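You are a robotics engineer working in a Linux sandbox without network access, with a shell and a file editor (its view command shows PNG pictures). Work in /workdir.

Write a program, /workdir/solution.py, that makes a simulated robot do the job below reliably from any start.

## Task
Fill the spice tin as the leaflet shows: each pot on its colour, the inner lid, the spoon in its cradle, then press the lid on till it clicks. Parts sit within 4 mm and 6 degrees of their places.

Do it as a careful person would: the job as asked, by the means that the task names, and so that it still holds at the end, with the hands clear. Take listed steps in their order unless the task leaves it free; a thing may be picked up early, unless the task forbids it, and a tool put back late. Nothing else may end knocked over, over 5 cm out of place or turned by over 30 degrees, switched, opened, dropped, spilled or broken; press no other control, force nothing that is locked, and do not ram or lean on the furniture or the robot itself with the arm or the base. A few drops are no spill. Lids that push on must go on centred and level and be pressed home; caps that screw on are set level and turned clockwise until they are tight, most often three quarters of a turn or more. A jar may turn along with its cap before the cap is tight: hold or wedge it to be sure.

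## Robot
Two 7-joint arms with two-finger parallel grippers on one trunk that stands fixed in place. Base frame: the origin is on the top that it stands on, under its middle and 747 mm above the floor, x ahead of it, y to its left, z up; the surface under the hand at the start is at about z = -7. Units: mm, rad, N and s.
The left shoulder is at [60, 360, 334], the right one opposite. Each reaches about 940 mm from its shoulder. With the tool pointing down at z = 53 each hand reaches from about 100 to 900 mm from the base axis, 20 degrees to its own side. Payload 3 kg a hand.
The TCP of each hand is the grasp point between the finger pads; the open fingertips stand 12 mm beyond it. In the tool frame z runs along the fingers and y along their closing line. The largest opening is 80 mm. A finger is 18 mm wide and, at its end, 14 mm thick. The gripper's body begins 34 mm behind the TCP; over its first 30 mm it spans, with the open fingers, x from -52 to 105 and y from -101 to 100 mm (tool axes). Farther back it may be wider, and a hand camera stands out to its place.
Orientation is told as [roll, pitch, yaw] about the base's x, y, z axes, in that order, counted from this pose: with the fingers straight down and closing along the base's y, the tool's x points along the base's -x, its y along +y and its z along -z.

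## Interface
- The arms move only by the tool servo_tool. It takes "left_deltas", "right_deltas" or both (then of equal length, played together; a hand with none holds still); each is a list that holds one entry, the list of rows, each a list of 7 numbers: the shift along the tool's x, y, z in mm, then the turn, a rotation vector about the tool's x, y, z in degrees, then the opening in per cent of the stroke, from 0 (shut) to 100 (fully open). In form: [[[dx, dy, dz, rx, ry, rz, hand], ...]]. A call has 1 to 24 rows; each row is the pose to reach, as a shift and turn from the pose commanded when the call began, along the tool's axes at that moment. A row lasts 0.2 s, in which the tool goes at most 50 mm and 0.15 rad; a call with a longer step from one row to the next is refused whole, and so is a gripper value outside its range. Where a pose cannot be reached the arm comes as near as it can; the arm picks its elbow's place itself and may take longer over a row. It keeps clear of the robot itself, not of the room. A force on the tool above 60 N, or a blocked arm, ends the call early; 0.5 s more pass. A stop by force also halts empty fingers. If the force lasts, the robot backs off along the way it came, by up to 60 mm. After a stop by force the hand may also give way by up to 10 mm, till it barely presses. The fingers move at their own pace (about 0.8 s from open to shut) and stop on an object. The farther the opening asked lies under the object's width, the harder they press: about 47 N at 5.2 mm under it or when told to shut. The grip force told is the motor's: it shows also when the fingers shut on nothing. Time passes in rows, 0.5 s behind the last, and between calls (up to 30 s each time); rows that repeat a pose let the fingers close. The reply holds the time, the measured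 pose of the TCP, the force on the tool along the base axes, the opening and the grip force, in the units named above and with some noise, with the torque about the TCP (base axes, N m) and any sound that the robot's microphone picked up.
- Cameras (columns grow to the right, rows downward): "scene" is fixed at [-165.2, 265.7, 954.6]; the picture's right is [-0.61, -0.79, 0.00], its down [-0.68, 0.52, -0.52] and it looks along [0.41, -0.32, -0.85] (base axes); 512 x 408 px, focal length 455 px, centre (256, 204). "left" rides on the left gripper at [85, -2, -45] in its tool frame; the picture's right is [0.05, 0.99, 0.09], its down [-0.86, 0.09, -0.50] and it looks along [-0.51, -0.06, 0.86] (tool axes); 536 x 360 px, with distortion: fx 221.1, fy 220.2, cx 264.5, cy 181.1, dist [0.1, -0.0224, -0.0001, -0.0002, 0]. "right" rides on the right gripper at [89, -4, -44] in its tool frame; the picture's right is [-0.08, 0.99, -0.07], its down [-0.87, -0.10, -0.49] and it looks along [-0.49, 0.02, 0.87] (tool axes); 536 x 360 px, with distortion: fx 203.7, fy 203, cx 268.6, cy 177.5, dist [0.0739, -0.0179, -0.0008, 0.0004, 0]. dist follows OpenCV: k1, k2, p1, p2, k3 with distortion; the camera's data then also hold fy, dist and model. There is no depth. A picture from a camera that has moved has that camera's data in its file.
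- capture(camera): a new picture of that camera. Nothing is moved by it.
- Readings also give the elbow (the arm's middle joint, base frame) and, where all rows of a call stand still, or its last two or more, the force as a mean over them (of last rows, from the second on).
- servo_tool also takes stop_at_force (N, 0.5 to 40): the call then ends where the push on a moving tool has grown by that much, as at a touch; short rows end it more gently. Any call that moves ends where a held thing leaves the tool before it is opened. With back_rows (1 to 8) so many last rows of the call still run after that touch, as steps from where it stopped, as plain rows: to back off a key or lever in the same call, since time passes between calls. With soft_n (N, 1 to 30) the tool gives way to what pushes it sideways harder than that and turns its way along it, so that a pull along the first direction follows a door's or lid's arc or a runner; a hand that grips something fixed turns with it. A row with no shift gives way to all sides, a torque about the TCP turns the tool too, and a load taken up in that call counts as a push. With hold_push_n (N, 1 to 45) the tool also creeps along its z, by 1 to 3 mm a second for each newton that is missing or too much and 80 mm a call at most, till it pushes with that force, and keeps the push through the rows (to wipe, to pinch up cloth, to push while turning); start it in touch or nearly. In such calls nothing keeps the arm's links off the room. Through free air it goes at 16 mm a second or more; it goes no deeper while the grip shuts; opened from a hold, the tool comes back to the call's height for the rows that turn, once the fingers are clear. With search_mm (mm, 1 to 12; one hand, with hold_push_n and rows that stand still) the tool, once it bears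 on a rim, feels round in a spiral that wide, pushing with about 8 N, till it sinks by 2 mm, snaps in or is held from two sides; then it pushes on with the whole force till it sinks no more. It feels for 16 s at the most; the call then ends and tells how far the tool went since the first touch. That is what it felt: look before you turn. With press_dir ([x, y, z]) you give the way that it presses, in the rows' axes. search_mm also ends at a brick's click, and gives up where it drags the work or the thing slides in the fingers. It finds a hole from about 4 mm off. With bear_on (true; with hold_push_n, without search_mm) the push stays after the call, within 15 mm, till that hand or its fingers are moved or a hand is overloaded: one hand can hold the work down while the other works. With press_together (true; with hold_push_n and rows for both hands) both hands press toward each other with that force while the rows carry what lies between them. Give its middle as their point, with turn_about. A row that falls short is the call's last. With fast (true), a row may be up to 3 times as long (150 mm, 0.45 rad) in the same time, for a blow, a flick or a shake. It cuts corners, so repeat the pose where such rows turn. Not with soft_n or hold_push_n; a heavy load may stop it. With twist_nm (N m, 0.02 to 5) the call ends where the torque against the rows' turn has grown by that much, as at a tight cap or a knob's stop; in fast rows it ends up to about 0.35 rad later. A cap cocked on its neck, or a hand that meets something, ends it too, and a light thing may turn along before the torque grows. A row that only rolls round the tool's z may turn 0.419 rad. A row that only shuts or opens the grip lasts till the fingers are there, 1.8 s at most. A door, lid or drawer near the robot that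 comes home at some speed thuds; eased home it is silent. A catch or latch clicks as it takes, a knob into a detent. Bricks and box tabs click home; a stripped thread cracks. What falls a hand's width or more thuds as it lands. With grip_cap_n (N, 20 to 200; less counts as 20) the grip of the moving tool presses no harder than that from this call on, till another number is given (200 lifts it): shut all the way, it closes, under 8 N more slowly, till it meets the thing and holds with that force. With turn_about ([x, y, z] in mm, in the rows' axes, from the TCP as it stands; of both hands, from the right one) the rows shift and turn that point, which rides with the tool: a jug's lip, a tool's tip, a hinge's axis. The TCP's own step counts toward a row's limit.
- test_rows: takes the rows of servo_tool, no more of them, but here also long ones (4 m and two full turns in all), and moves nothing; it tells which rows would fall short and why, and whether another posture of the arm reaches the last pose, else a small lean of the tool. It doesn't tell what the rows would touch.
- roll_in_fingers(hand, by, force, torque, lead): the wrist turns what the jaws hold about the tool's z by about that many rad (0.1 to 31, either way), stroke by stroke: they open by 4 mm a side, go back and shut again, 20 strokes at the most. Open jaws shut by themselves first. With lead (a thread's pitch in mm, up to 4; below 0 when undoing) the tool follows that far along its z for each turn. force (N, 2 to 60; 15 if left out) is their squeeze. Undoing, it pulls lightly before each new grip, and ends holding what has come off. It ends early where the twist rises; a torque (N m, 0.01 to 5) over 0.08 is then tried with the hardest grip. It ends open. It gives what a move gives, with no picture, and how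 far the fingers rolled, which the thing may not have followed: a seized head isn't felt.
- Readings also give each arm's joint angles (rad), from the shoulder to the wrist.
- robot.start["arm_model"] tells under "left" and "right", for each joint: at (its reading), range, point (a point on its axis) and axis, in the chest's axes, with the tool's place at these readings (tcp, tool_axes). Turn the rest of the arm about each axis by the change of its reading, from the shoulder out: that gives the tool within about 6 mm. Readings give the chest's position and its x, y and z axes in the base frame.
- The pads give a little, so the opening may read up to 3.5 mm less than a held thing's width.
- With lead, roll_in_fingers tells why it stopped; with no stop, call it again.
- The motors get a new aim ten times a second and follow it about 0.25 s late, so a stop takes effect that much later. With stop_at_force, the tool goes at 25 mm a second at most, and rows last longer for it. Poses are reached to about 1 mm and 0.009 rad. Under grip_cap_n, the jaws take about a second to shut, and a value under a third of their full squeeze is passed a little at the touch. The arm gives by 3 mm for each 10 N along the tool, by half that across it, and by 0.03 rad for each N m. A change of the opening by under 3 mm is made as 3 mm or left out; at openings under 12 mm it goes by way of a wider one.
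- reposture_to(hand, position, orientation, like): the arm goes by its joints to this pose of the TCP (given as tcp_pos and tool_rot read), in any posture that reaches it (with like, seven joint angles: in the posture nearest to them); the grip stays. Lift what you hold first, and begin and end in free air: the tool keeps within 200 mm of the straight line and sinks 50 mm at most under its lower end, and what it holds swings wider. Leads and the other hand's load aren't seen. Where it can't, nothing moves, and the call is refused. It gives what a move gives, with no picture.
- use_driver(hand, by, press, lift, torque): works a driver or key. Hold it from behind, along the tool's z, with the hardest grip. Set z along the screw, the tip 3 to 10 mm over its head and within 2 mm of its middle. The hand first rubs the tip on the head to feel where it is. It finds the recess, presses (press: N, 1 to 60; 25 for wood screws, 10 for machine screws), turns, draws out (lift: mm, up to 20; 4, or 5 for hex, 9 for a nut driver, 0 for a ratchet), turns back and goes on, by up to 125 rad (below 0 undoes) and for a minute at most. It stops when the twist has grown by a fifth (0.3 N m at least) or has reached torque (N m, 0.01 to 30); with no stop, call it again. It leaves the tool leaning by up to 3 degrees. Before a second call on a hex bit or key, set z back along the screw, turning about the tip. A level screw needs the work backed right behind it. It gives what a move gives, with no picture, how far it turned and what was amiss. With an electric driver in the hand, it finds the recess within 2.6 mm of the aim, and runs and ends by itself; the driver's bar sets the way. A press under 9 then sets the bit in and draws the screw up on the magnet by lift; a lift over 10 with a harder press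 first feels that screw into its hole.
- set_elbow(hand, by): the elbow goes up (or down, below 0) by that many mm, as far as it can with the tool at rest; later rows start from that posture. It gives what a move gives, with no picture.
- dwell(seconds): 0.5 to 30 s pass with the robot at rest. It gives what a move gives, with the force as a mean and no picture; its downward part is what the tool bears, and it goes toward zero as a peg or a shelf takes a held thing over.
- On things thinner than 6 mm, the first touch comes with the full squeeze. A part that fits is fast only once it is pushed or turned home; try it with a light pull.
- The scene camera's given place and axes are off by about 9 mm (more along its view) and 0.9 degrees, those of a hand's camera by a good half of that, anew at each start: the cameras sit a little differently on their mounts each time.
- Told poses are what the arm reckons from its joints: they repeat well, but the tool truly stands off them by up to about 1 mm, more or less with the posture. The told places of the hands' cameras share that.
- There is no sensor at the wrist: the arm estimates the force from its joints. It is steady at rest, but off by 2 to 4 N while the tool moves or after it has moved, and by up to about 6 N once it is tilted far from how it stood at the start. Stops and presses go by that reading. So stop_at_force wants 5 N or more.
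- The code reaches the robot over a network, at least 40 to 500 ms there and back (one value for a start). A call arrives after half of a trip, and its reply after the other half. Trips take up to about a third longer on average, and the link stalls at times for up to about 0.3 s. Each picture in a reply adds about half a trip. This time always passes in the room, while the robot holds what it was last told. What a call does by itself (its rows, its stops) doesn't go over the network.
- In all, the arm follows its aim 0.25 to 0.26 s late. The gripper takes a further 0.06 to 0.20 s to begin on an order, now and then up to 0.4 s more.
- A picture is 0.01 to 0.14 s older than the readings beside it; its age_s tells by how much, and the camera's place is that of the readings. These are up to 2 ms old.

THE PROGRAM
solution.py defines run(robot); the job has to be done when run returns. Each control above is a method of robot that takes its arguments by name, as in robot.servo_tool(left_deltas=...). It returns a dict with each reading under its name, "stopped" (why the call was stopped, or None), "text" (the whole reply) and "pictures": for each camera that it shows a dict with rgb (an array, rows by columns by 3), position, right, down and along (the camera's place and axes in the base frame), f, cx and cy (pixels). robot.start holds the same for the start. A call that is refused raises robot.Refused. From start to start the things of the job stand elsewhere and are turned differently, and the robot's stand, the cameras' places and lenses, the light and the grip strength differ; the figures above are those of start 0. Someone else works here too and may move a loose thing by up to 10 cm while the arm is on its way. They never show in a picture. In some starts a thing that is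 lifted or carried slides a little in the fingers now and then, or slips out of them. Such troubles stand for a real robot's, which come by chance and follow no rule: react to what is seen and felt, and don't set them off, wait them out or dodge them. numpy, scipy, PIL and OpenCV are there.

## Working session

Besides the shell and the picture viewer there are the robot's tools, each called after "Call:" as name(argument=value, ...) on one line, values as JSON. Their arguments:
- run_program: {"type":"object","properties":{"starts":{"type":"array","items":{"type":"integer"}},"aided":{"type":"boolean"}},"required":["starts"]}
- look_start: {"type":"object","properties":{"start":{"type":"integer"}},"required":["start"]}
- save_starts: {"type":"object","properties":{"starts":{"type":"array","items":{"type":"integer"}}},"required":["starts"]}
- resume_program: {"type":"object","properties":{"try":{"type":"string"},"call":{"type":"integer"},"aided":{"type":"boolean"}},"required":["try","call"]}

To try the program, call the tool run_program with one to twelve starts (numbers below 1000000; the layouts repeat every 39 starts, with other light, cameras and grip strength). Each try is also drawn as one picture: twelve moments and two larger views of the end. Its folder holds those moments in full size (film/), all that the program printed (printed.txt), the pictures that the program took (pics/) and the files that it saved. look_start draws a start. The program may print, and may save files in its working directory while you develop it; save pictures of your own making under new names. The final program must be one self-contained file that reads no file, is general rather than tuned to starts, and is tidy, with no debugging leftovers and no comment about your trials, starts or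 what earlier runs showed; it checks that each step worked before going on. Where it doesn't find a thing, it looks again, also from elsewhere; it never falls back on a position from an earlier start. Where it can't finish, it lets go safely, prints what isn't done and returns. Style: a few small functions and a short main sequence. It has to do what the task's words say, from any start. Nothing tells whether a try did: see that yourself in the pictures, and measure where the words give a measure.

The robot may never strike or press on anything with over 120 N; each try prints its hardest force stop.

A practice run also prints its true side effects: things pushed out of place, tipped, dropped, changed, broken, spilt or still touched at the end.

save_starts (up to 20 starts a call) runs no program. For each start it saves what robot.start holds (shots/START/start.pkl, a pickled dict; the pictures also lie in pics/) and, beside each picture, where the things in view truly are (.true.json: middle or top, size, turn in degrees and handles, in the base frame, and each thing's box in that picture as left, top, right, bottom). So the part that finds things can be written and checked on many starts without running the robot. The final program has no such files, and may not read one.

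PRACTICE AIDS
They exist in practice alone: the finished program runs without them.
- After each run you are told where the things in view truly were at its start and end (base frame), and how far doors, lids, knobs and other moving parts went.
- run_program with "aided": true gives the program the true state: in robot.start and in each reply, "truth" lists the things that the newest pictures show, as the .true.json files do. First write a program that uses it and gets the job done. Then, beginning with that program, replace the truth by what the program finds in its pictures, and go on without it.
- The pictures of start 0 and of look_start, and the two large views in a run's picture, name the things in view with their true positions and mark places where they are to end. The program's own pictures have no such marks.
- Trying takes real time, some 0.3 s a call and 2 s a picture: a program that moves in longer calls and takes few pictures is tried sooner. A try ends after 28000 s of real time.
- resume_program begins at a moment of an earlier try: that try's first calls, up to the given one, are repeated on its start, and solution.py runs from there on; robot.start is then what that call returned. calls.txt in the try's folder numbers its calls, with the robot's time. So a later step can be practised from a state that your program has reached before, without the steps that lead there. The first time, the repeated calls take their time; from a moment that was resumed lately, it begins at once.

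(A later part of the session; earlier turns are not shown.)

```bash
cd /workdir && cat src/c_see.py
```

```text
# ---------------------------------------------------------------- seeing

TILE, CELL = 120, 3
GAMMA = 1.75  # blurred edges keep their place only in linear light
# How far a fit is expected to shift and turn a thing.
LOOSE, LEVEL, ON_TABLE = (5, 5, 5, 0.1, 0.1, 0.1), (3, 3, 0.3, 0, 0, 0.05), (5, 5, 0, 0, 0, 0.05)
GOOD_FIT, FAIR_FIT, COLOUR_GAP = 0.5, 0.38, 0.5
FINGER_BOXES = [lattice((-10, 10), (-1, 15.5), (-7, 12.5)), lattice((-12, 12), (6, 28), (-36, -5))]


def sample(image, pixels):
    """The image at a two-dimensional array of pixel positions."""
    return cv2.remap(image, pixels.astype(np.float32), None, cv2.INTER_LINEAR,
                     borderMode=cv2.BORDER_REPLICATE)


class View:
    """One picture of a hand camera. Its methods take points in the camera's frame."""

    def __init__(self, arm, picture):
        self.arm, self.tool, self.opening = arm, arm.pose, arm.opening
        told = np.eye(4)
        told[:3] = np.column_stack([picture[key] for key in ("right", "down", "along", "position")])
        self.mount = inv(self.tool) @ told
        self.focal = np.array([picture["f"], picture.get("fy", picture["f"])])
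        self.centre = np.array([picture["cx"], picture["cy"]])
        self.distortion = picture.get("dist", np.zeros(5))
        self.rgb = cv2.GaussianBlur(picture["rgb"].astype(np.float32), (0, 0), 0.6)
        self.haze = 0.4 * self.rgb.mean()
        self.tone = np.log(self.rgb + self.haze)

    @property
    def pose(self):
        return self.tool @ self.arm.camera_fix @ self.mount

    def pixels(self, points):
        depth = np.maximum(points[..., 2], 0.45 * norm(points, axis=-1))
        x, y = points[..., 0] / depth, points[..., 1] / depth
        k1, k2, p1, p2, k3 = self.distortion
        square = x * x + y * y
        gain = 1 + square * (k1 + square * (k2 + square * k3)) + 2 * (p1 * y + p2 * x)
        return np.stack([x * gain + p2 * square, y * gain + p1 * square], -1) * self.focal + self.centre

    def shows(self, points, past_fingers=True):
        """Which of the points fall in the picture, and not on the fingers."""
        mask = np.zeros(self.rgb.shape[:2], np.uint8)
        mask[4:-4, 4:-4] = 1
        from_tool = inv(self.pose) @ self.tool
        for box, side in itertools.product(FINGER_BOXES if past_fingers else [], (-1, 1)):
            corners = apply(from_tool, (box + (0, self.opening / 2, 0)) * (1, side, 1))
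            cv2.fillConvexPoly(mask, cv2.convexHull(self.pixels(corners).astype(np.int32)), 0)
        pixels = np.clip(self.pixels(points), 0, np.array(mask.shape[::-1]) - 1).astype(int)
        return (mask[pixels[..., 1], pixels[..., 0]] > 0) & (unit(points)[..., 2] > 0.5)

    def edges(self, points, tangents, reach):
        """For each outline point: its normal, the pixels along that to an edge, and a weight."""
        pixels = self.pixels(points)
        along = unit(self.pixels(points + 0.1 * tangents) - pixels)
        normals = along[:, ::-1] * (-1, 1)
        steps = np.arange(-np.ceil(reach) - 1, np.ceil(reach) + 1.1, 0.5)
        lines = pixels[:, None] + normals[:, None] * steps[:, None]
        both = np.array([sample(self.rgb, lines + side * along[:, None]) for side in (-0.7, 0.7)]) + 1
        mean = both.mean(axis=(0, 2), keepdims=True)
        before, after = (both / mean) ** GAMMA / GAMMA * mean / (mean + self.haze)
        slope = norm((before + after)[:, 2:] - (before + after)[:, :-2], axis=2) / 2
        askew = norm(after - before, axis=2)[:, 2:-2] / 1.4
        left, middle, right, steps = slope[:, :-2], slope[:, 1:-1], slope[:, 2:], steps[2:-2]
        strength = np.maximum(middle - 1.5 * askew, 0) * (middle >= np.maximum(left, right))
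        best = np.argmax(np.sqrt(strength) * np.exp(-(steps / reach) ** 2), axis=1)
        chosen = np.arange(len(points)), best
        fine = (right - left)[chosen] / np.maximum((2 * middle - left - right)[chosen], 1e-6)
        return normals, steps[best] + np.clip(fine, -1, 1) / 4, np.minimum(strength[chosen] / 0.07, 1)

    def edge_map(self, xs, ys, z):
        """Edge directions (as doubled angles) on a level grid, and where the grid is seen."""
        points = apply(inv(self.pose), np.dstack([*np.meshgrid(xs, ys), np.full((len(ys), len(xs)), z)]))
        blur = 0.35 * CELL * self.focal[0] / (self.pose[2, 3] - z)
        plan = sample(cv2.GaussianBlur(self.tone, (0, 0), blur), self.pixels(points))
        slope = cv2.Sobel(plan, -1, 0, 1) - 1j * cv2.Sobel(plan, -1, 1, 0)
        doubled = (slope * slope).sum(axis=2) / 64
        seen = self.shows(points)
        return seen * doubled / (np.abs(doubled) + 0.07 ** 2), seen.astype(np.float32)


def facing(views, point, count):
    """The nearest few of the views that have the point in their field."""
    sights = {view: apply(inv(view.pose), point) for view in views}
    inside = [view for view, sight in sights.items()
              if unit(sight)[2] > 0.5 and np.all(np.abs(view.pixels(sight) - view.centre) < 1.15 * view.centre)]
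    return sorted(inside, key=lambda view: norm(sights[view]))[:count]


def visible(view, points, covers):
    """Which of the points (base frame) the view shows, with those things in the way."""
    shown = view.shows(apply(inv(view.pose), points))
    for thing in covers:
        shown &= ~thing.hides(points, view.pose[:3, 3])
    return shown


def align(views, outline, placing, spread, reach):
    """Fit parameters, expected within +-spread, so that an outline lies on the pictures' edges.

    placing(parameters, view) maps the model into the camera's frame, and outline(view, that map)
    gives its visible points and tangents. Returns the parameters and the share that fits.
    """
    count = len(spread)
    x = np.zeros(count)
    for margin in np.geomspace(reach, 1, reach + 2):
        table = [np.zeros((0, count + 3))]
        for view in views:
            placed = placing(x * spread, view)
            points, tangents = outline(view, placed)
            if len(points) < 8:
                continue
            seen = apply(placed, points)
            span = max(1.5, margin * view.focal[0] / np.median(seen[:, 2]))
            normals, offsets, weights = view.edges(seen, tangents @ placed[:3, :3].T, span)
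            nudged = [apply(placing((x + d) * spread, view), points) for d in 1e-3 * np.eye(count)]
            slopes = 1e3 * ((view.pixels(np.array(nudged)) - view.pixels(seen)) * normals).sum(axis=2)
            table.append(np.c_[slopes.T, offsets, weights, np.full(len(points), span / 3)])
        table = np.vstack(table)
        slopes, (offsets, weights, slack) = table[:, :count], table[:, count:].T
        step = np.zeros(count)
        for _ in range(5):
            weighted = slopes.T * weights / (1 + ((offsets - slopes @ step) / slack) ** 2)
            step = np.linalg.solve(weighted @ slopes + np.eye(count), weighted @ offsets - x)
        x += step
    fits = np.abs(offsets - slopes @ step) < 1.5 * slack
    return x * spread, (weights * fits).sum() / (len(fits) + 10)


def outliner(thing, covers=()):
    def outline(view, placed):
        points, tangents = silhouette(thing.shape, inv(placed)[:3, 3])
        itself = thing.at(view.pose @ placed @ grow(1 / thing.scale))
        shown = visible(view, apply(itself.frame, points), [itself, *covers])
        return points[shown], tangents[shown]
    return outline


def fit(thing, views, covers=(), spread=LOOSE, reach=7):
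    """The thing as it fits the views best near its pose, and the share of its outline that fits."""
    pivot = thing.pose @ shift(z=0.7 * thing.height)

    def posed(x):
        return thing.at(pivot @ shift(*x[:3]) @ turn(*x[3:]) @ inv(pivot) @ thing.pose)

    views = facing(views, thing.middle, 5)
    covers = [other for other in covers if other.distance(pivot[:3, 3]) < thing.radius + 120]
    spread = np.multiply(spread, [1, 1, 1, 1, 1, not thing.shape.is_round])
    x, score = align(views, outliner(thing, covers), lambda x, view: inv(view.pose) @ posed(x).frame, spread, reach)
    return posed(x), score


def refit(thing, views, covers, spread=LOOSE):
    """The best of a level, a close and a wide fit, with a preference in that order."""
    level = thing.at(shift(*thing.middle) @ turn(z=heading(thing.pose)) @ shift(z=-thing.height / 2))
    fits = [fit(level, views, covers, np.minimum(spread, LEVEL), 3), fit(thing, views, covers, spread, 3),
            fit(thing, views, covers, spread, 9)]
    return fits[np.argmax([score + bonus for (_, score), bonus in zip(fits, (0.1, 0.03, 0))])]


def hunt(guesses, views, area, count):
    """Slide the guesses (things at the origin) over the area; the likeliest placings of them."""
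    (left, near), (right, far) = area
    border, size = 180, TILE // CELL
    xs = np.arange(left - border, right + TILE + border, CELL)
    ys = np.arange(near - border, far + TILE + border, CELL)
    level = np.median([(g.pose @ shift(z=0.6 * g.height))[2, 3] for g in guesses])
    maps = {view: [sliding_window_view(m, (size, size)) for m in view.edge_map(xs, ys, level)] for view in views}
    peaks = []
    for x, y in lattice(np.arange(left, right, TILE), np.arange(near, far, TILE)) + TILE / 2:
        nearest = facing(views, np.array([x, y, level]), 4)
        for guess in guesses if nearest else []:
            frame = shift(x, y) @ guess.frame
            votes, voters = np.zeros((size, size)), 0.5
            for view in nearest:
                eye, (edges, seen) = view.pose[:3, 3], maps[view]
                points, tangents = silhouette(guess.shape, apply(inv(frame), eye))
                rays = apply(frame, np.array([points[::2], points[::2] + 0.1 * tangents[::2]])) - eye
                spots, ahead = eye[:2] + rays[..., :2] * (level - eye[2]) / rays[..., 2:]
                cells = np.round((spots - (xs[0], ys[0])) / CELL).astype(int) - size // 2
                column, row = np.clip(cells, 0, (len(xs) - size, len(ys) - size)).T
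                doubled = ((unit(ahead - spots) @ (1, -1j)) ** 2).astype(np.complex64)
                votes += np.tensordot(doubled, edges[row, column], 1).real / len(row)
                voters += seen[row[::4], column[::4]].mean(axis=0)
            votes = cv2.GaussianBlur(votes / voters, (0, 0), 0.6)
            for row, column in np.argwhere((votes == cv2.dilate(votes, np.ones((13, 13)))) & (votes > 0.1)):
                spot = (x, y) + CELL * (np.array([column, row]) - size // 2)
                peaks.append((votes[row, column], spot, guess))
    chosen = []
    for _, spot, guess in sorted(peaks, key=lambda peak: -peak[0]):
        if len(chosen) < count and sum(norm(spot - other) < 30 for other, _ in chosen) < 3:
            chosen.append((spot, guess))
    return [guess.at(shift(*spot) @ guess.pose) for spot, guess in chosen]


def colours_at(points, views, covers):
    """The colours that the views show at the points, as shares of white."""
    found = [np.zeros((0, 3))]
    for view in views:
        colours = sample(view.rgb, view.pixels(apply(inv(view.pose), points))[None])[0]
        found.append(colours[visible(view, points, covers)] / view.arm.white)
    return np.vstack(found)


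def colour_gap(colours, wanted):
    """How unlike the wanted colour the samples are; glare and labels on a part of them don't count."""
    def traits(rgb):
        grey = np.mean(rgb, axis=-1, keepdims=True)
        hue = (rgb - grey) / np.hypot(norm(rgb - grey, axis=-1, keepdims=True), 0.17)
        return np.concatenate([hue, 0.45 * np.log(grey + 0.15)], axis=-1)

    if len(colours) < 5:
        return 1.0
    return np.quantile(norm(traits(colours) - traits(np.array(wanted)), axis=1), 0.35)


def pad_edges():
    """The dark pads' edges on the open fingers (tool frame): points, tangents and outward normals."""
    edges = [((8.5, 49.5, -3), (8.5, 49.5, 7), (0, 1, 0)), ((8.5, 41.5, 10), (8.5, 47.5, 10), (0, 0, 1)),
             ((-6, 48.7, -5.2), (7, 48.7, -5.2), (0, 1, 0))]
    rows = [np.array([point, unit(np.subtract(end, start)), outward]) * (1, side, 1)
            for start, end, outward in edges for point in np.linspace(start, end, 10) for side in (-1, 1)]
    return np.swapaxes(rows, 0, 1)


def centre_camera(arm, views):
    """Correct the place of a hand's camera by where it sees that hand's open fingers."""
    points, tangents, outward = pad_edges()
    from_tool = inv(views[0].pose) @ views[0].tool
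    shade = np.median([view.tone.mean(axis=2) for view in views], axis=0)
    tries = lattice(range(-12, 13), range(-12, 13), range(-20, 21, 2)) @ from_tool[:3, :3]
    outside, inside = (sample(shade, views[0].pixels(apply(from_tool, tries[:, None] + points + side * outward)))
                       for side in (1.0, -1.0))
    rough = tries[np.argmax(np.clip(outside - inside, -0.5, 0.5).sum(axis=1))]

    def outline(view, placed):
        shown = view.shows(apply(placed, points), past_fingers=False)
        return points[shown], tangents[shown]

    fine, _ = align(views, outline, lambda x, view: inv(view.pose) @ view.tool @ shift(*rough + x),
                    np.full(3, 3.0), reach=2)
    arm.camera_fix = shift(*-rough - fine) @ arm.camera_fix


def measure_tin(tin, views):
    """Fit the tin's pose and size together with the way each camera is turned on its mount."""
    def posed(x):
        pose = tin.pose @ shift(*x[:3]) @ turn(z=x[3])
        return Thing(tin.name, TIN, tin.scale + x[4], pose)

    def fixed(x, arm):
        return turn(*x[5:8] if arm.side == "left" else x[8:]) @ arm.camera_fix

    x, score = align(views, outliner(tin),
                     lambda x, view: inv(view.tool @ fixed(x, view.arm) @ view.mount) @ posed(x).frame,
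                     np.array([8, 8, 8, 0.1, 0.04] + 6 * [0.01]), reach=14)
    for arm in {view.arm for view in views}:
        arm.camera_fix = fixed(x, arm)
    return posed(x), score


def read_wells(tin, views):
    """The tin, turned as in the leaflet, and the seat of each colour in it."""
    for arm in {view.arm for view in views}:
        own = [view for view in views if view.arm is arm]
        board = colours_at(apply(tin.frame, at_height(loop(125), 0)), own, [tin])
        arm.white = arm.white * np.median(board[board[:, 2] >= np.median(board[:, 2])], axis=0)
    floors = [colours_at(apply(tin.frame @ shift(*well), TIN.skin), views, [tin]) for well in WELLS]
    gaps = [[colour_gap(floor, colour) for floor in floors] for colour in POT_COLOURS.values()]
    wells = dict(zip(POT_COLOURS, at_height(WELLS, FLOOR)[linear_sum_assignment(gaps)[1]]))
    yaw = turn(z=np.arctan2(wells["orange"][1], wells["orange"][0]))
    return tin.at(tin.pose @ yaw), {name: shift(*apply(inv(yaw), well)) for name, well in wells.items()}


def mismatch(thing, colour, views, covers):
    """How unlike that colour the thing looks, counting it against it if a pot's colour is nearer."""
    if colour is None:
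        return 0.0
    seen = colours_at(apply(thing.frame, thing.shape.skin), facing(views, thing.middle, 4), [thing, *covers])
    gap, rival = colour_gap(seen, colour), min(colour_gap(seen, other) for other in POT_COLOURS.values())
    return gap + (gap - rival if thing.shape is POT else 0)


def clashes(thing, other):
    sunk = np.mean(other.distance(thing.corners) < -3)
    return sunk > 0.15 or (thing.shape is other.shape and norm(thing.middle - other.middle) < 1.3 * thing.radius)


def search(group, guesses, views, area, known):
    """Look for things of one shape in an area. Gives a merit and a pose for each that is found."""
    fits = [fit(rough, views, known) for rough in hunt(guesses, views, area, 9 + 6 * len(group))]
    found, merits = [], []
    for one, score in sorted(fits, key=lambda pair: -pair[1]):
        if score > 0.6 * FAIR_FIT and not any(clashes(one, other) for other in known + found):
            one, score = refit(one, views, known)
            gaps = np.array([mismatch(one, thing.colour, views, known) for thing in group])
            if score > FAIR_FIT and gaps.min() < COLOUR_GAP:
                found.append(one)
                merits.append(np.where(gaps < COLOUR_GAP, score - gaps / 2, 0))
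    pairs = zip(*linear_sum_assignment(np.reshape(merits, (-1, len(group))), maximize=True))
    return {group[k]: (merits[n][k], found[n].pose) for n, k in pairs if merits[n][k]}
```

```bash
cd /workdir && cat src/d_arm.py src/e_bench.py
```

```text
# ---------------------------------------------------------------- moving

class Trouble(Exception):
    """A step did not work out."""


def hand_points(opening):
    """Points on the fingers, the gripper's body, the camera and the wrist (tool frame)."""
    fingers = [(x, side * (opening / 2 + y), z) for x in (-9, 9) for side in (-1, 1)
               for y, z in ((14, 6), (15, -5), (20, -13), (25, -21), (26, -30))]
    return np.vstack([fingers, lattice((-20, 20), range(-98, 99, 7), [-34]),
                      lattice((-32, 32), range(-100, 101, 20), (-52, -85)),
                      lattice(range(62, 123, 12), (-22, 0, 22), [-38]), lattice((-52, 120), (-20, 20), (-55, -80)),
                      *(at_height(loop(46)[::6], z) for z in (-115, -150, -200, -260))])


class Arm:
    def __init__(self, robot, side):
        self.robot, self.side, self.sign = robot, side, 1 if side == "left" else -1
        self.shoulder = np.add(robot.start["chest position"], robot.start["arm_model"][side]["point"][0])
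        self.camera_fix, self.white = np.eye(4), np.ones(3)
        self.width, self.load, self.clicked, self.dead_ends = 80.0, None, False, []
        self.read(robot.start)

    def read(self, reply):
        pose = shift(*reply[self.side + "_tcp_pos"])
        pose[:3, :3] = Rotation.from_euler("xyz", reply[self.side + "_tool_rot"]).as_matrix() @ DOWN[:3, :3]
        if self.load:
            self.load.pose = pose @ inv(self.pose) @ self.load.pose
        self.pose, self.opening, self.view = pose, reply[self.side + "_opening"], None
        self.clicked |= bool(re.search("heard:.*(click|snap)", reply["text"]))
        return reply

    def look(self):
        self.view = self.view or View(self, self.robot.capture(camera=self.side)["pictures"][self.side])
        return self.view

    def rows(self, poses):
        steps = inv(self.pose) @ np.array(poses)
        turns = Rotation.from_matrix(steps[:, :3, :3]).as_rotvec(degrees=True)
        for last, this in zip(turns, turns[1:]):  # count on past half a turn
            this -= 360 * unit(this) * (norm(this - last) > 180)
        return {self.side + "_deltas": [np.c_[steps[:, :3, 3], turns, [self.width / 0.8] * len(steps)].tolist()]}

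    def reaches(self, poses):
        """How many of the poses the arm could go through in turn."""
        try:
            short = re.search(r"fall short: row (\d+)", self.robot.test_rows(**self.rows(poses))["text"])
        except self.robot.Refused:
            return 0
        return int(short[1]) - 1 if short else len(poses)

    def follow(self, corners, pace=45.0, **options):
        """Go through the poses, by pace mm a row. True if a touch that was asked for ends the move."""
        path = [self.pose]
        for corner in corners:
            last, step = path[-1], inv(path[-1]) @ corner
            spin = Rotation.from_matrix(step[:3, :3]).as_rotvec()
            count = int(max(norm(step[:3, 3]) / pace, norm(spin) / 0.13)) + 1
            path += [last @ shift(*step[:3, 3] * k) @ turn(*spin * k) for k in np.arange(1, count + 1) / count]
        for k in range(1, len(path), 24):
            reply = self.read(self.robot.servo_tool(**self.rows(path[k:k + 24]), **options))
            if reply["stopped"] and "as was asked" in reply["text"]:
                return True
            if reply["stopped"] or "out of reach" in reply["text"]:
                raise Trouble(f"the {self.side} arm stopped: {reply['stopped'] or 'out of reach'}")
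        return False

    def rise(self, height):
        """Go up to that height, and toward half reach if the way straight up is barred."""
        bearing, radius, z, *attitude = self.polar(self.pose)
        if z < height - 5:
            tops = [self.unpolar(bearing, r, height, *attitude) for r in np.linspace(radius, 400, 3)]
            self.follow([next((top for top in tops if self.reaches([top])), tops[-1])])

    def grip(self, width):
        self.width = width
        self.read(self.robot.servo_tool(**self.rows([self.pose] * 3)))

    def polar(self, pose):
        """A pose as bearing, radius, height, two leans and the roll, seen from the shoulder."""
        x, y, _ = pose[:3, 3] - self.shoulder
        local = turn(z=-np.arctan2(y, x)) @ pose @ DOWN
        roll = wrap(heading(local) + self.sign * np.pi / 4) - self.sign * np.pi / 4
        lean = Rotation.from_matrix((local @ turn(z=-roll))[:3, :3]).as_rotvec()
        return np.array([np.arctan2(y, x), np.hypot(x, y), pose[2, 3], lean[0], lean[1], roll])

    def unpolar(self, bearing, radius, z, lean_x, lean_y, roll):
        place = shift(*self.shoulder[:2]) @ turn(z=bearing) @ shift(radius, 0, z)
        return place @ turn(lean_x, lean_y) @ turn(z=roll) @ DOWN

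    def route(self, start, end, berth=320):
        """Poses along the straight way, bent so that it gives the shoulder a berth."""
        first, last = self.polar(start), self.polar(end)
        share, sweep = np.arange(1, 7) / 6, (last[0] - first[0]) / np.pi
        way = first + np.outer(share, last - first)
        chord = np.sinc(sweep) / sum(k * np.sinc(k * sweep) / r for k, r in ((1 - share, first[1]), (share, last[1])))
        swerve = 400 * np.minimum(share, 1 - share) * min(1, 3 * abs(sweep) + abs(last[5] - first[5]) / 2)
        way[:, 1] = np.maximum(chord, np.minimum(way[:, 1] + swerve, berth))
        return [self.unpolar(*row) for row in way]

    def strain(self, poses):
        """How awkward the poses are for the arm; infinite where they are out of its reach."""
        axes = np.swapaxes(poses[..., :3, :3], -1, -2)
        flange = poses[..., :3, 3] - 207 * axes[..., 2, :] - self.shoulder
        outward = unit(np.einsum("...ij,...j", axes[..., :2, :2], flange[..., :2]))
        reach = norm(flange - 88 * np.einsum("...i,...ij", outward, axes[..., :2, :]), axis=-1)
        roll = np.abs(wrap(np.arctan2(-outward[..., 1], -outward[..., 0]) + self.sign * np.pi / 4))
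        cost = ((reach - np.clip(reach, 260, 650)) / 25) ** 2 + (roll / 2) ** 4
        return np.where((reach > 188) & (reach < 708) & (roll < 2.75), cost, np.inf)

    def reposture(self, pose, twist=0.0):
        """Go by the joints, elbow up, with the shoulder twisted against the upper arm by that much."""
        bearing, *_, roll = self.polar(pose)
        try:
            reply = self.read(self.robot.reposture_to(
                hand=self.side, position=pose[:3, 3].tolist(),
                orientation=Rotation.from_matrix((pose @ DOWN)[:3, :3]).as_euler("xyz").tolist(),
                like=[twist - self.sign * bearing, 0, -twist, 2.3, 0, 0.85, self.sign * roll]))
        except self.robot.Refused as refusal:
            raise Trouble(f"the {self.side} arm finds no way: {refusal}") from refusal
        if reply["stopped"]:
            raise Trouble(f"the {self.side} arm stopped: {reply['stopped']}")


# ---------------------------------------------------------------- the workplace

AREA = (60, -780), (660, 900)
# Where the left camera looks to cover the table: x, y, distance, yaw, pitch. The right one mirrors it.
INNER_SIGHTS = [(350, 290, 400, 0, 0.4), (310, 170, 340, 0, 0.7), (340, 60, 380, -0.9, 0.4)]
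OUTER_SIGHTS = [(360, 380, 400, 0.9, 0.4), (340, 550, 400, 0, 0.5), (340, 660, 380, 1.2, 0.3)]
HIGH = 320  # a hand at this height passes over the leaflet
LEANS = np.radians([-30, -20, -10, 0, 10, 20, 30, 38, 45, 70])
PEDESTAL = Shape([], [disc(92, -400, 80)], None, None, True)


def viewpoint(target, distance, yaw, pitch):
    """The tool pose from which the hand's camera faces the target."""
    return shift(*target) @ turn(z=yaw) @ turn(y=pitch) @ DOWN @ shift(0.5 * distance - 87, 0, 45 - 0.87 * distance)


def grips(part, shut):
    """The tool poses that hold a part (in its frame): a row for each place and lean, a column for each yaw.

    Fingers that come down askew turn the part into line as they shut.
    """
    places, tips, _ = part.shape.hold
    yaws = around(2 if part.shape is SPOON else 24)
    return np.array([[shift(part.scale * x, 0, part.scale * tips + 12 * np.cos(lean) + 8 * np.sin(abs(lean)))
                      @ turn(z=yaw if shut else yaw + askew) @ turn(y=lean) @ DOWN for yaw in yaws]
                     for x, askew in places for lean in LEANS])


class Bench:
    """The two arms, of which one works while the other stands aside, and what is known of the things."""

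    def __init__(self, robot):
        self.arms = [Arm(robot, "left"), Arm(robot, "right")]
        self.arm, self.aside = self.arms[0], {}
        self.tin = self.layout = self.wells = None
        self.parts, self.seated = [], []
        self.taken_at, self.clicked = None, False

    def known(self, *left_out):
        names = [thing.name for thing in left_out]
        return [thing for thing in [self.tin, *self.parts] if thing.pose is not None and thing.name not in names]

    def goal(self, part, stop=None):
        """Where the part is to go: to its seat in the tin, unless there is a stopover."""
        return self.tin.pose @ shift(*self.tin.scale * part.seat[:3, 3]) if stop is None else stop

    def is_covered(self):
        lid = self.parts[-1]
        return lid.pose is not None and norm((lid.middle - self.tin.middle)[:2]) < self.tin.radius

    def above(self, pose):
        """The tool pose, lifted so that a held part passes over the tin."""
        return raised(pose, self.tin.pose[2, 3] + 130 * self.tin.scale + 12)

    def crowding(self, poses, opening, things):
        """How near the hand comes to anything at these poses; infinite where it would touch."""
        points = hand_points(opening) @ np.swapaxes(poses[..., :3, :3], -1, -2) + poses[..., None, :3, 3]
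        beside, behind, up = np.moveaxis(apply(inv(self.layout), points), -1, 0)
        leaflet = 205 + 0.45 * up - behind
        pedestals = [Thing("robot", PEDESTAL, pose=shift(*arm.shoulder)) for arm in self.arms]
        gap = np.min([up + BOARD, 830 - np.abs(beside), np.maximum(leaflet, 4 + leaflet / 30)]
                     + [thing.distance(points) for thing in things + pedestals], axis=(0, -1))
        return np.where(gap > 2, 30 / np.maximum(gap - 1, 1), np.inf)

    def costs(self, arm, part, holds):
        """The cost of each of these grips on the part."""
        tools = part.pose @ holds
        lifted = np.array([[self.above(tool) for tool in row] for row in tools])
        near = [thing for thing in self.known(part) if thing.distance(part.middle) < 280]
        crowding = self.crowding(tools, part.shape.hold.width + 12, near + [part])
        unsteady = 12 * (1 + holds[..., 2, 2]) + np.abs(holds[..., 0, 3]) / 20
        failed = sum(norm((tools - tried) @ grow(60), axis=(-2, -1)) < 20 for tried in arm.dead_ends)
        return np.maximum(arm.strain(tools), arm.strain(lifted)) + crowding + unsteady + 20 * failed

    def options(self, arm, part, stop):
        """A choice of ways to move a part to its goal, best first: cost, tool poses to take and to leave it."""
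        goal, takes, leaves = self.goal(part, stop), grips(part, shut=False), grips(part, shut=True)
        total = self.costs(arm, part, takes)[:, :, None] + self.costs(arm, part.at(goal), leaves)[:, None]
        total[np.any(takes != leaves, axis=(1, 2, 3))] += np.inf if stop is None else 6
        if part.shape.is_round:
            total += 0.3 * np.abs(wrap(around(24) + heading(goal) - around(24)[:, None] - heading(part.pose)))
        else:
            total += np.where(np.eye(takes.shape[1]), 0, np.inf)
        ranked = np.argsort(total, axis=None)[:np.isfinite(total).sum()]
        choice = ranked[np.unique(np.geomspace(1, len(ranked), 30).astype(int)) - 1] if len(ranked) else ranked
        return [(total[row, i, j], part.pose @ takes[row, i], goal @ leaves[row, j])
                for row, i, j in zip(*np.unravel_index(choice, total.shape))]

    def plan(self, part, stop):
        """The best of those ways that the working arm can go, if need be from another posture."""
        arm, options = self.arm, self.options(self.arm, part, stop)
        for afresh in ([True] if arm in self.aside else [False, True]) if options else []:
            if afresh:
                self.swing(options[0][1])
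            for _, take, leave in (option for option in options if afresh or option[0] < options[0][0] + 6):
                over = self.above(take)
                there, onward = [*arm.route(arm.pose, over), take, over], [*arm.route(over, self.above(leave)), leave]
                reached = arm.reaches(there + onward)
                if reached == len(there + onward):
                    return take, leave
                if afresh:
                    arm.dead_ends.append(take if reached < len(there) else leave)
        raise Trouble(f"the {arm.side} arm can't move the {part.name}")

    def swing(self, pose):
        """Bring the arm into its natural posture, high above a pose and not too near the shoulder."""
        arm = self.arm
        bearing, radius, *_, roll = arm.polar(pose)
        arm.rise(HIGH)
        arm.reposture(arm.unpolar(bearing, np.clip(radius, 380, 480), HIGH, 0, 0, roll))
        self.aside.pop(arm, None)

    def travel(self, pose):
        """Bring the working hand to a pose that lies above the things."""
        arm = self.arm
        for afresh in [True] if arm in self.aside else [False, True]:
            if afresh:
                self.swing(pose)
            for route in (arm.route(arm.pose, pose, berth) for berth in (320, 400)):
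                if arm.reaches(route) == len(route):
                    arm.follow(route, pace=35 if arm.load else 45)
                    return
        raise Trouble(f"the {arm.side} arm finds no way")

    def room(self, arm):
        """How far a hand may go to its side. There may be a wall beyond the work and the robot's own width."""
        return 320 if self.layout is None else np.clip(arm.sign * self.layout[1, 3] + 670, 320, 780)

    def use(self, arm):
        """Work with this arm; the other stands aside, with its shoulder turned away if it has the room."""
        for other in self.arms:
            if other is not arm and self.aside.get(other, 0) < self.room(other) - 20:
                bearing, radius, *_ = other.polar(shift(430, other.sign * self.room(other)) @ DOWN)
                other.rise(HIGH)
                other.reposture(other.unpolar(bearing, radius, HIGH, 0, 0, 0), (radius > 470) * (abs(bearing) + 0.6))
                self.aside[other] = self.room(other)
        self.arm = arm

    def look_at(self, target, slant=0.0, distance=270):
        """A picture of the target, taken from about that angle beside the line from the shoulder."""
        arm, tries = self.arm, lattice(around(24) - np.pi, (-0.4, -0.15, 0.1, 0.35, 0.6))
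        bearing = arm.polar(shift(*target) @ DOWN)[0]
        poses = np.array([self.above(viewpoint(target, distance, bearing + yaw, pitch)) for yaw, pitch in tries])
        cost = arm.strain(poses) + self.crowding(poses, 80, []) + (tries - (slant, 0.25)) ** 2 @ (3, 8)
        self.travel(poses[np.argmin(cost)])
        return arm.look()

    def survey(self, arm, sights):
        """Pictures of the table from those sights for which the arm has room."""
        views = []
        self.use(arm)
        for x, y, distance, yaw, pitch in sights:
            if y < self.room(arm):
                arm.rise(HIGH - 80)
                self.travel(viewpoint((x, arm.sign * y, 0), distance, arm.sign * yaw, pitch))
                views.append(arm.look())
        return views
```

```bash
cd /workdir && cat src/f_find.py src/g_job.py src/z_tail.py
```

```text
# ---------------------------------------------------------------- finding

def find_tin(bench, views):
    """Find the tin in a survey, then measure it and true up the cameras from close by."""
    guesses = [Thing("tin", TIN, scale, shift(z=6) @ turn(z=yaw))
               for scale, yaw in lattice((0.93, 1.0, 1.07), around(24)[:4])]
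    fits = [fit(rough, views, spread=(8, 8, 8, 0, 0, 0.1), reach=14) for rough in hunt(guesses, views, AREA, 9)]
    if not fits:
        return False
    tin, _ = measure_tin(max(fits, key=lambda pair: pair[1])[0], views)
    bench.tin, _ = read_wells(tin, views)
    bench.layout = bench.tin.pose
    for arm in bench.arms[::-1]:
        views += bench.survey(arm, OUTER_SIGHTS)
        views += [bench.look_at(tin.middle, arm.sign * slant, 220) for slant in (0.4, -0.8, -2.0)]
    tin, score = measure_tin(tin, views)
    bench.tin, bench.wells = read_wells(tin, views)
    bench.layout = bench.tin.pose
    return score > GOOD_FIT


def find_everything(bench):
    for _ in range(3):
        views = []
        for arm in bench.arms:
            views += bench.survey(arm, INNER_SIGHTS)
            centre_camera(arm, views[-len(INNER_SIGHTS):])
        if find_tin(bench, views):
            break
    else:
        raise Trouble("the tin is nowhere to be seen")
    kinds = [[(name + " pot", POT, POT_COLOURS[name], seat) for name, seat in bench.wells.items()],
             [("inner lid", INNER_LID, POT_COLOURS["black"], shift(z=LEDGE))],
             [("spoon", SPOON, BRASS, CRADLE)], [("lid", LID, WALNUT, shift(z=LID_SEAT))]]
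    for kind in kinds:
        group = [Thing(name, shape, bench.tin.scale, None, colour, seat) for name, shape, colour, seat in kind]
        guesses = restings(group[0], bench.layout[2, 3] + np.array([2, -BOARD]))
        for part, (_, pose) in search(group, guesses, views, AREA, bench.known()).items():
            part.pose = pose
        bench.parts += group


def model_of(bench, thing):
    """What to match to the pictures for this thing, and the things that may hide it."""
    if thing is bench.tin:
        return joined(thing, bench.seated), bench.known(thing, *bench.seated)
    return thing, bench.known(thing)


def update(bench, thing, pose):
    for part in bench.seated if thing is bench.tin else []:
        part.pose = pose @ inv(thing.pose) @ part.pose
    thing.pose = pose


def track(bench, thing, *earlier):
    """Update a thing's pose from the present picture and earlier ones. False if it isn't near its old place."""
    (model, covers), view = model_of(bench, thing), bench.arm.look()
    seen, score = refit(model, [view, *earlier], covers, ON_TABLE if thing is bench.tin else LOOSE)
    colour = None if thing is bench.arm.load else thing.colour
    if score < (FAIR_FIT if thing is bench.tin else GOOD_FIT) or mismatch(seen, colour, [view], covers) > 1.3 * COLOUR_GAP:
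        return False
    update(bench, thing, seen.pose)
    return True


def seek(bench, thing, views, area, least_merit):
    """Search an area for a thing that has been moved or has fallen, likeliest attitudes first."""
    model, covers = model_of(bench, thing)
    board, finds = bench.layout[2, 3], [(0, None)]
    if thing is bench.tin:
        rounds = [[model.at(shift(z=board) @ turn(z=heading(thing.pose) + yaw)) for yaw in (-0.3, 0, 0.3)]]
    else:
        tilts = (0.35, 0.8, np.pi / 2) if thing.shape is POT else (0.3,)
        rounds = [restings(thing, board + np.array(levels), slants) for levels, slants in (
            ((2, -BOARD), ()), ((thing.seat[2, 3],), ()), ((-4,), tilts), ((45,), tilts))]
    for guesses in rounds:
        finds += search([model], guesses, views, area, covers).values()
        merit, pose = max(finds, key=lambda pair: pair[0])
        if merit > GOOD_FIT:
            break
    if merit > least_merit:
        update(bench, thing, pose)
    return merit > least_merit


def find(bench, thing):
    """Bring a thing's pose up to date, looking ever more widely where it isn't at its old place."""
    views = []
    if thing.pose is not None:
        if track(bench, thing):
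            return
        spot = np.r_[thing.middle[:2], bench.layout[2, 3] + 30]
        views.append(bench.look_at(spot))
        if track(bench, thing):
            return
        views += [bench.look_at(spot, bench.arm.sign * slant, 320) for slant in (1.0, -1.3)]
        if seek(bench, thing, views, (spot[:2] - 180, spot[:2] + 180), FAIR_FIT):
            return
    for arm in [] if bench.arm.load else bench.arms:
        views += bench.survey(arm, INNER_SIGHTS + OUTER_SIGHTS)
    if not seek(bench, thing, views, AREA, FAIR_FIT - 0.1):
        raise Trouble(f"the {thing.name} is nowhere to be seen")


# ---------------------------------------------------------------- the job

def easiest(bench, part, stop=None):
    """The least cost of moving the part to its goal, and the arm that has it."""
    costs = [min((cost for cost, _, _ in bench.options(arm, part, stop)), default=np.inf) + 4 * (arm is not bench.arm)
             for arm in bench.arms]
    return min(costs), bench.arms[np.argmin(costs)]


def free_places(bench, part):
    """Poses beside the tin in which the part could be stood."""
    spots = [bench.layout @ shift(x, y) for x, y in lattice(range(-240, 321, 80), (-60, 20, 100))]
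    return [spot @ turn(z=yaw) for spot in spots for yaw in around(1 if part.shape.is_round else 4)
            if all(norm((other.middle - spot[:3, 3])[:2]) > other.radius + part.radius + 15 for other in bench.known())]


def next_move(bench, part):
    """The arm to use, and a stopover if the part is best stood down and taken anew on its way."""
    moves = [(np.inf, None, None) if bench.is_covered() else (*easiest(bench, part), None)]
    for stop in free_places(bench, part) if moves[0][0] > 28 else []:
        (first, arm), (second, _) = easiest(bench, part, stop), easiest(bench, part.at(stop))
        moves.append((first + second + 5, arm, stop))
    cost, arm, stop = min(moves, key=lambda move: move[0])
    if cost == np.inf:
        raise Trouble(f"the {part.name} is out of reach")
    return arm, stop


def holds(arm, part):
    return 5 < arm.opening < part.scale * part.shape.hold.width + 4


def pick_up(bench, part, stop):
    """Take the part and lift it. Returns the tool pose that would leave it at its goal."""
    arm = bench.arm
    arm.width = part.scale * part.shape.hold.width + 16
    bench.travel(bench.above(bench.plan(part, stop)[0]))
    if not track(bench, part):
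        raise Trouble(f"the {part.name} has moved")
    from_above, (take, leave) = arm.look(), bench.plan(part, stop)
    hold = inv(part.pose) @ take
    bench.travel(bench.above(take))
    if arm.follow([take @ shift(z=-32)], stop_at_force=12) or not track(bench, part, from_above):
        raise Trouble(f"the way to the {part.name} has changed")
    take = part.pose @ hold
    arm.follow([take @ shift(z=-24), take], pace=4, stop_at_force=9)
    if norm((inv(take) @ arm.pose)[:3, 3]) > 5:
        raise Trouble(f"the fingers met something at the {part.name}")
    arm.grip(0)
    if not holds(arm, part):
        raise Trouble(f"the fingers missed the {part.name}")
    arm.load, part.pose, bench.taken_at = part, arm.pose @ inv(leave) @ bench.goal(part, stop), arm.pose
    arm.follow([shift(z=12) @ arm.pose, bench.above(arm.pose)], pace=20)
    return leave


def lower(bench, part, goal):
    """Look at the part in the hand and lower it onto the goal till it bears. True if it got there."""
    arm = bench.arm
    track(bench, part)
    if part.shape.is_round:
        goal = goal @ turn(z=heading(part.pose) - heading(goal))
    leave = goal @ inv(part.pose) @ arm.pose
    off_wall = shift(*(bench.tin.pose - goal)[:2, 3] * 0.035) @ leave
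    if not arm.follow([shift(z=-6) @ bench.above(off_wall), shift(z=22) @ off_wall, shift(z=17) @ leave], stop_at_force=10):
        arm.follow([shift(z=16) @ leave, shift(z=-4) @ leave], pace=2, stop_at_force=7)
    return arm.pose[2, 3] - leave[2, 3] < 5


def press_home(arm):
    """Press the held lid down. True if it clicks."""
    arm.clicked = False
    arm.follow([shift(z=-22) @ arm.pose], pace=1.5, stop_at_force=38)
    if not arm.clicked:
        arm.follow([arm.pose] * 12, hold_push_n=45, press_dir=(-arm.pose[2, :3]).tolist())
    return arm.clicked


def set_down(bench, part, leave, stop):
    """Carry the held part to its goal and set it down there."""
    arm = bench.arm
    bench.travel(bench.above(leave))
    for _ in range(3):
        if stop is None and part.radius < 60 and not track(bench, bench.tin):
            before = bench.tin.pose
            find(bench, bench.tin)
            leave = bench.tin.pose @ inv(before) @ leave
            bench.travel(bench.above(leave))
        if lower(bench, part, bench.goal(part, stop)):
            break
        arm.follow([bench.above(arm.pose)], pace=15)
    else:
        raise Trouble(f"the {part.name} doesn't go in")
    if part.shape is LID and stop is None:
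        bench.clicked = press_home(arm)
    part.pose[2, 3] = bench.goal(part, stop)[2, 3]


def let_go(bench):
    """Open the fingers a little and rise. Returns a picture taken on the way."""
    arm = bench.arm
    arm.load = None
    if arm.width == 0:
        arm.grip(max(arm.opening, 11) + 9)
    arm.follow([arm.pose @ shift(z=-8), arm.pose @ shift(z=-25)])
    close_by = arm.look()
    arm.follow([bench.above(arm.pose)], pace=25)
    return close_by


def back_off(bench):
    """After a mishap: put back what the hand still holds, and rise."""
    arm = bench.arm
    if arm.load:
        arm.grip(0)
        if arm.opening > 4:
            arm.follow([bench.above(arm.pose)], pace=15)
            bench.travel(bench.above(bench.taken_at))
            arm.follow([bench.taken_at], stop_at_force=9)
    let_go(bench)


def is_seated(bench, part):
    distance, angle = part.offset(bench.goal(part))
    return angle < 5 and (bench.clicked if part.shape is LID else distance < 3.3)


def move_part(bench, part):
    arm, stop = next_move(bench, part)
    bench.use(arm)
    if stop is None and part.radius > 60:
        bench.look_at(bench.tin.middle)
        find(bench, bench.tin)
        bench.use(arm)
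    set_down(bench, part, pick_up(bench, part, stop), stop)
    close_by = let_go(bench)
    for thing in [part] if stop is not None or bench.is_covered() else [part, bench.tin]:
        if not track(bench, thing, close_by):
            find(bench, thing)


def put_in(bench, part, unsure):
    """Get one part onto its seat, starting afresh after each mishap."""
    reason = "it doesn't sit right"
    for _ in range(10):
        try:
            if unsure:
                back_off(bench)
                find(bench, part)
                if not bench.is_covered():
                    find(bench, bench.tin)
            if not is_seated(bench, part):
                move_part(bench, part)
            if is_seated(bench, part):
                return bench.seated.append(part)
            unsure = False
        except Trouble as trouble:
            unsure, reason = True, trouble
    raise Trouble(f"the {part.name} is not in place ({reason})")


def put_in_layer(bench, layer):
    """Put the parts in one by one, then see that all are still in place."""
    for part in layer:
        put_in(bench, part, unsure=part.pose is None)
    bench.look_at(bench.tin.middle)
    for part in layer:
        bench.seated.remove(part)
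        put_in(bench, part, unsure=not track(bench, part))


def run(robot):
    bench = Bench(robot)
    try:
        find_everything(bench)
        *pots, inner_lid, spoon, lid = bench.parts
        for layer in (pots, [inner_lid, spoon], [lid]):
            put_in_layer(bench, layer)
        print("Done: the tin is filled and its lid has clicked home.")
    except (Trouble, robot.Refused) as trouble:
        left = ", ".join(part.name for part in bench.parts if part not in bench.seated)
        print(f"Stopped: {trouble}. Not put in: {left or 'all parts'}.")
        with suppress(Trouble, robot.Refused):
            back_off(bench)
    with suppress(Trouble, robot.Refused):
        bench.arm.rise(HIGH)


# ======== development log
import pickle as _pk, time as _tm, traceback as _tb
np.set_printoptions(precision=1, suppress=True, linewidth=200)
_LOG = open('log.txt', 'w'); _S = dict(clock=0, truth={}, shots=[], bench=None)
def _log(*a): print('%6.1f' % _S['clock'], *a, file=_LOG, flush=True)
def _desc(t): return '%s c%s yaw%.1f tilt%.1f' % (t.name, t.middle, np.degrees(heading(t.pose)), np.degrees(np.arccos(min(1, t.pose[2, 2])))) if t.pose is not None else t.name + ' MISSING'
def _true(t):
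    n = {'tin': 'steel spice tin', 'lid': 'spice tin lid', 'inner lid': 'flat inner lid', 'spoon': 'brass spice spoon'}.get(t.name, t.name.replace(' pot', ' spice pot'))
    x = _S['truth'].get(n)
    if not x: return ''
    if t.pose is None: return 'TRUE %s tilt %s' % (x['centre'], x['tilt'])
    return 'ERR %s%s ttilt %s' % (t.middle - x['centre'], '' if t.shape.is_round else ' dyaw %.1f' % np.degrees(wrap(heading(t.pose) - np.radians(x['yaw']))), x['tilt'])
def _extra(r): return ' | '.join(l for l in r['text'].split('\n') if not l.startswith(('left_', 'right_', 'chest', 'left joints', 'right joints', 'clock')))[:230].replace('the force on the tool changed by as much as was asked; the commanded pose now lies on the row\'s line, as far along as the tool got', 'TOUCH')
class _Spy:
    def __init__(s, r): s.r = r; s.start = r.start; s.Refused = r.Refused
    def __getattr__(s, name):
        def call(**k):
            try: r = getattr(s.r, name)(**k)
            except s.Refused as e: _log('   REFUSED', name, e); raise
            _S['clock'] = r.get('clock', _S['clock'])
            side = k.get('hand') or k.get('camera') or ('left' if 'left_deltas' in k else 'right')
            if name == 'capture':
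                _S['truth'].update({t['name']: t for t in r.get('truth') or []})
                b = _S['bench']; a = [a for a in b.arms if a.side == side][0]
                d = dict(r['pictures'][side], side=side, tool=a.pose, opening=a.opening, truth=r.get('truth'), tag=_S['clock'], fix=a.camera_fix, white=a.white,
                         things={t.name: t.pose for t in [b.tin] + b.parts if t}, scale=b.tin and b.tin.scale, seated=[t.name for t in b.seated], layout=b.layout)
                d['rgb'] = cv2.imencode('.png', d['rgb'])[1]; _S['shots'].append(d)
            elif name == 'test_rows':
                if 'short' in r['text']: _log('     test', r['text'][:200])
            else:
                _log('    ', name[:5], side[0], np.array(r[side + '_tcp_pos']), 'rot', np.degrees(r[side + '_tool_rot']).round(), 'F', np.array(r[side + '_force']), 'w', r[side + '_opening'], 'q', np.array(r[side + '_joint angles']), _extra(r))
            return r
        return call
def _wrap(name, before=None, after=None):
    f = globals()[name]
    def g(*a, **k):
        if before: _log(before(*a, **k))
        t0 = _tm.process_time(); r = f(*a, **k)
        if after: _log(after(r, *a, **k), '(%.1fs)' % (_tm.process_time() - t0))
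        return r
    globals()[name] = g
_fit = refit
def refit(*a, **k):
    r = _fit(*a, **k); _S['score'] = r[1]; _S['mm'] = -1; return r
_mm = mismatch
def mismatch(*a):
    _S['mm'] = _mm(*a); return _S['mm']
_wrap('track', after=lambda r, b, t, *a, **k: '  track%s #%d %s sc%.2f mm%.2f %s %s' % (' held' * (t is b.arm.load), len(_S['shots']) - 1, 'ok' if r else 'LOST', _S['score'], _S['mm'], _desc(t), _true(t)))
_wrap('seek', after=lambda r, b, t, *a: '  SEEK #%d %s %s %s' % (len(_S['shots']) - 1, r, _desc(t), _true(t)))
_wrap('measure_tin', after=lambda r, *a: '  measure s%.3f sc%.2f %s %s' % (r[0].scale, r[1], _desc(r[0]), _true(r[0])))
_wrap('find_everything', after=lambda r, b: 'FOUND\n' + '\n'.join('         found %s %s' % (_desc(t), _true(t)) for t in [b.tin] + b.parts))
_wrap('put_in', before=lambda b, p, unsure: ('PUT ' if unsure or p.offset(b.goal(p))[0] > 3.3 else 'ok ') + p.name)
_wrap('next_move', after=lambda r, b, p: '  move %s' % r[0].side + ('' if r[1] is None else ' STOPOVER %s' % r[1][:3, 3]))
_wrap('lower', after=lambda r, b, p, g, *a: '  lower %s dz %.1f' % ('ok' if r else 'JAM', p.pose[2, 3] - g[2, 3]))
_wrap('is_seated', after=lambda r, b, p: '  seated? %s %s' % (r, np.array(p.offset(b.goal(p)))))
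def _tinit(s, m): Exception.__init__(s, m); _log('TROUBLE', m)
Trouble.__init__ = _tinit
_binit = Bench.__init__
def _bi(s, r): _binit(s, r); _S['bench'] = s
Bench.__init__ = _bi
_run = run
def run(robot):
    try: _run(_Spy(robot))
    except Exception: _log(_tb.format_exc()); print(_tb.format_exc()[-600:])
    _log('END cpu', _tm.process_time()); _pk.dump(_S['shots'], open('shots.pkl', 'wb'))
```

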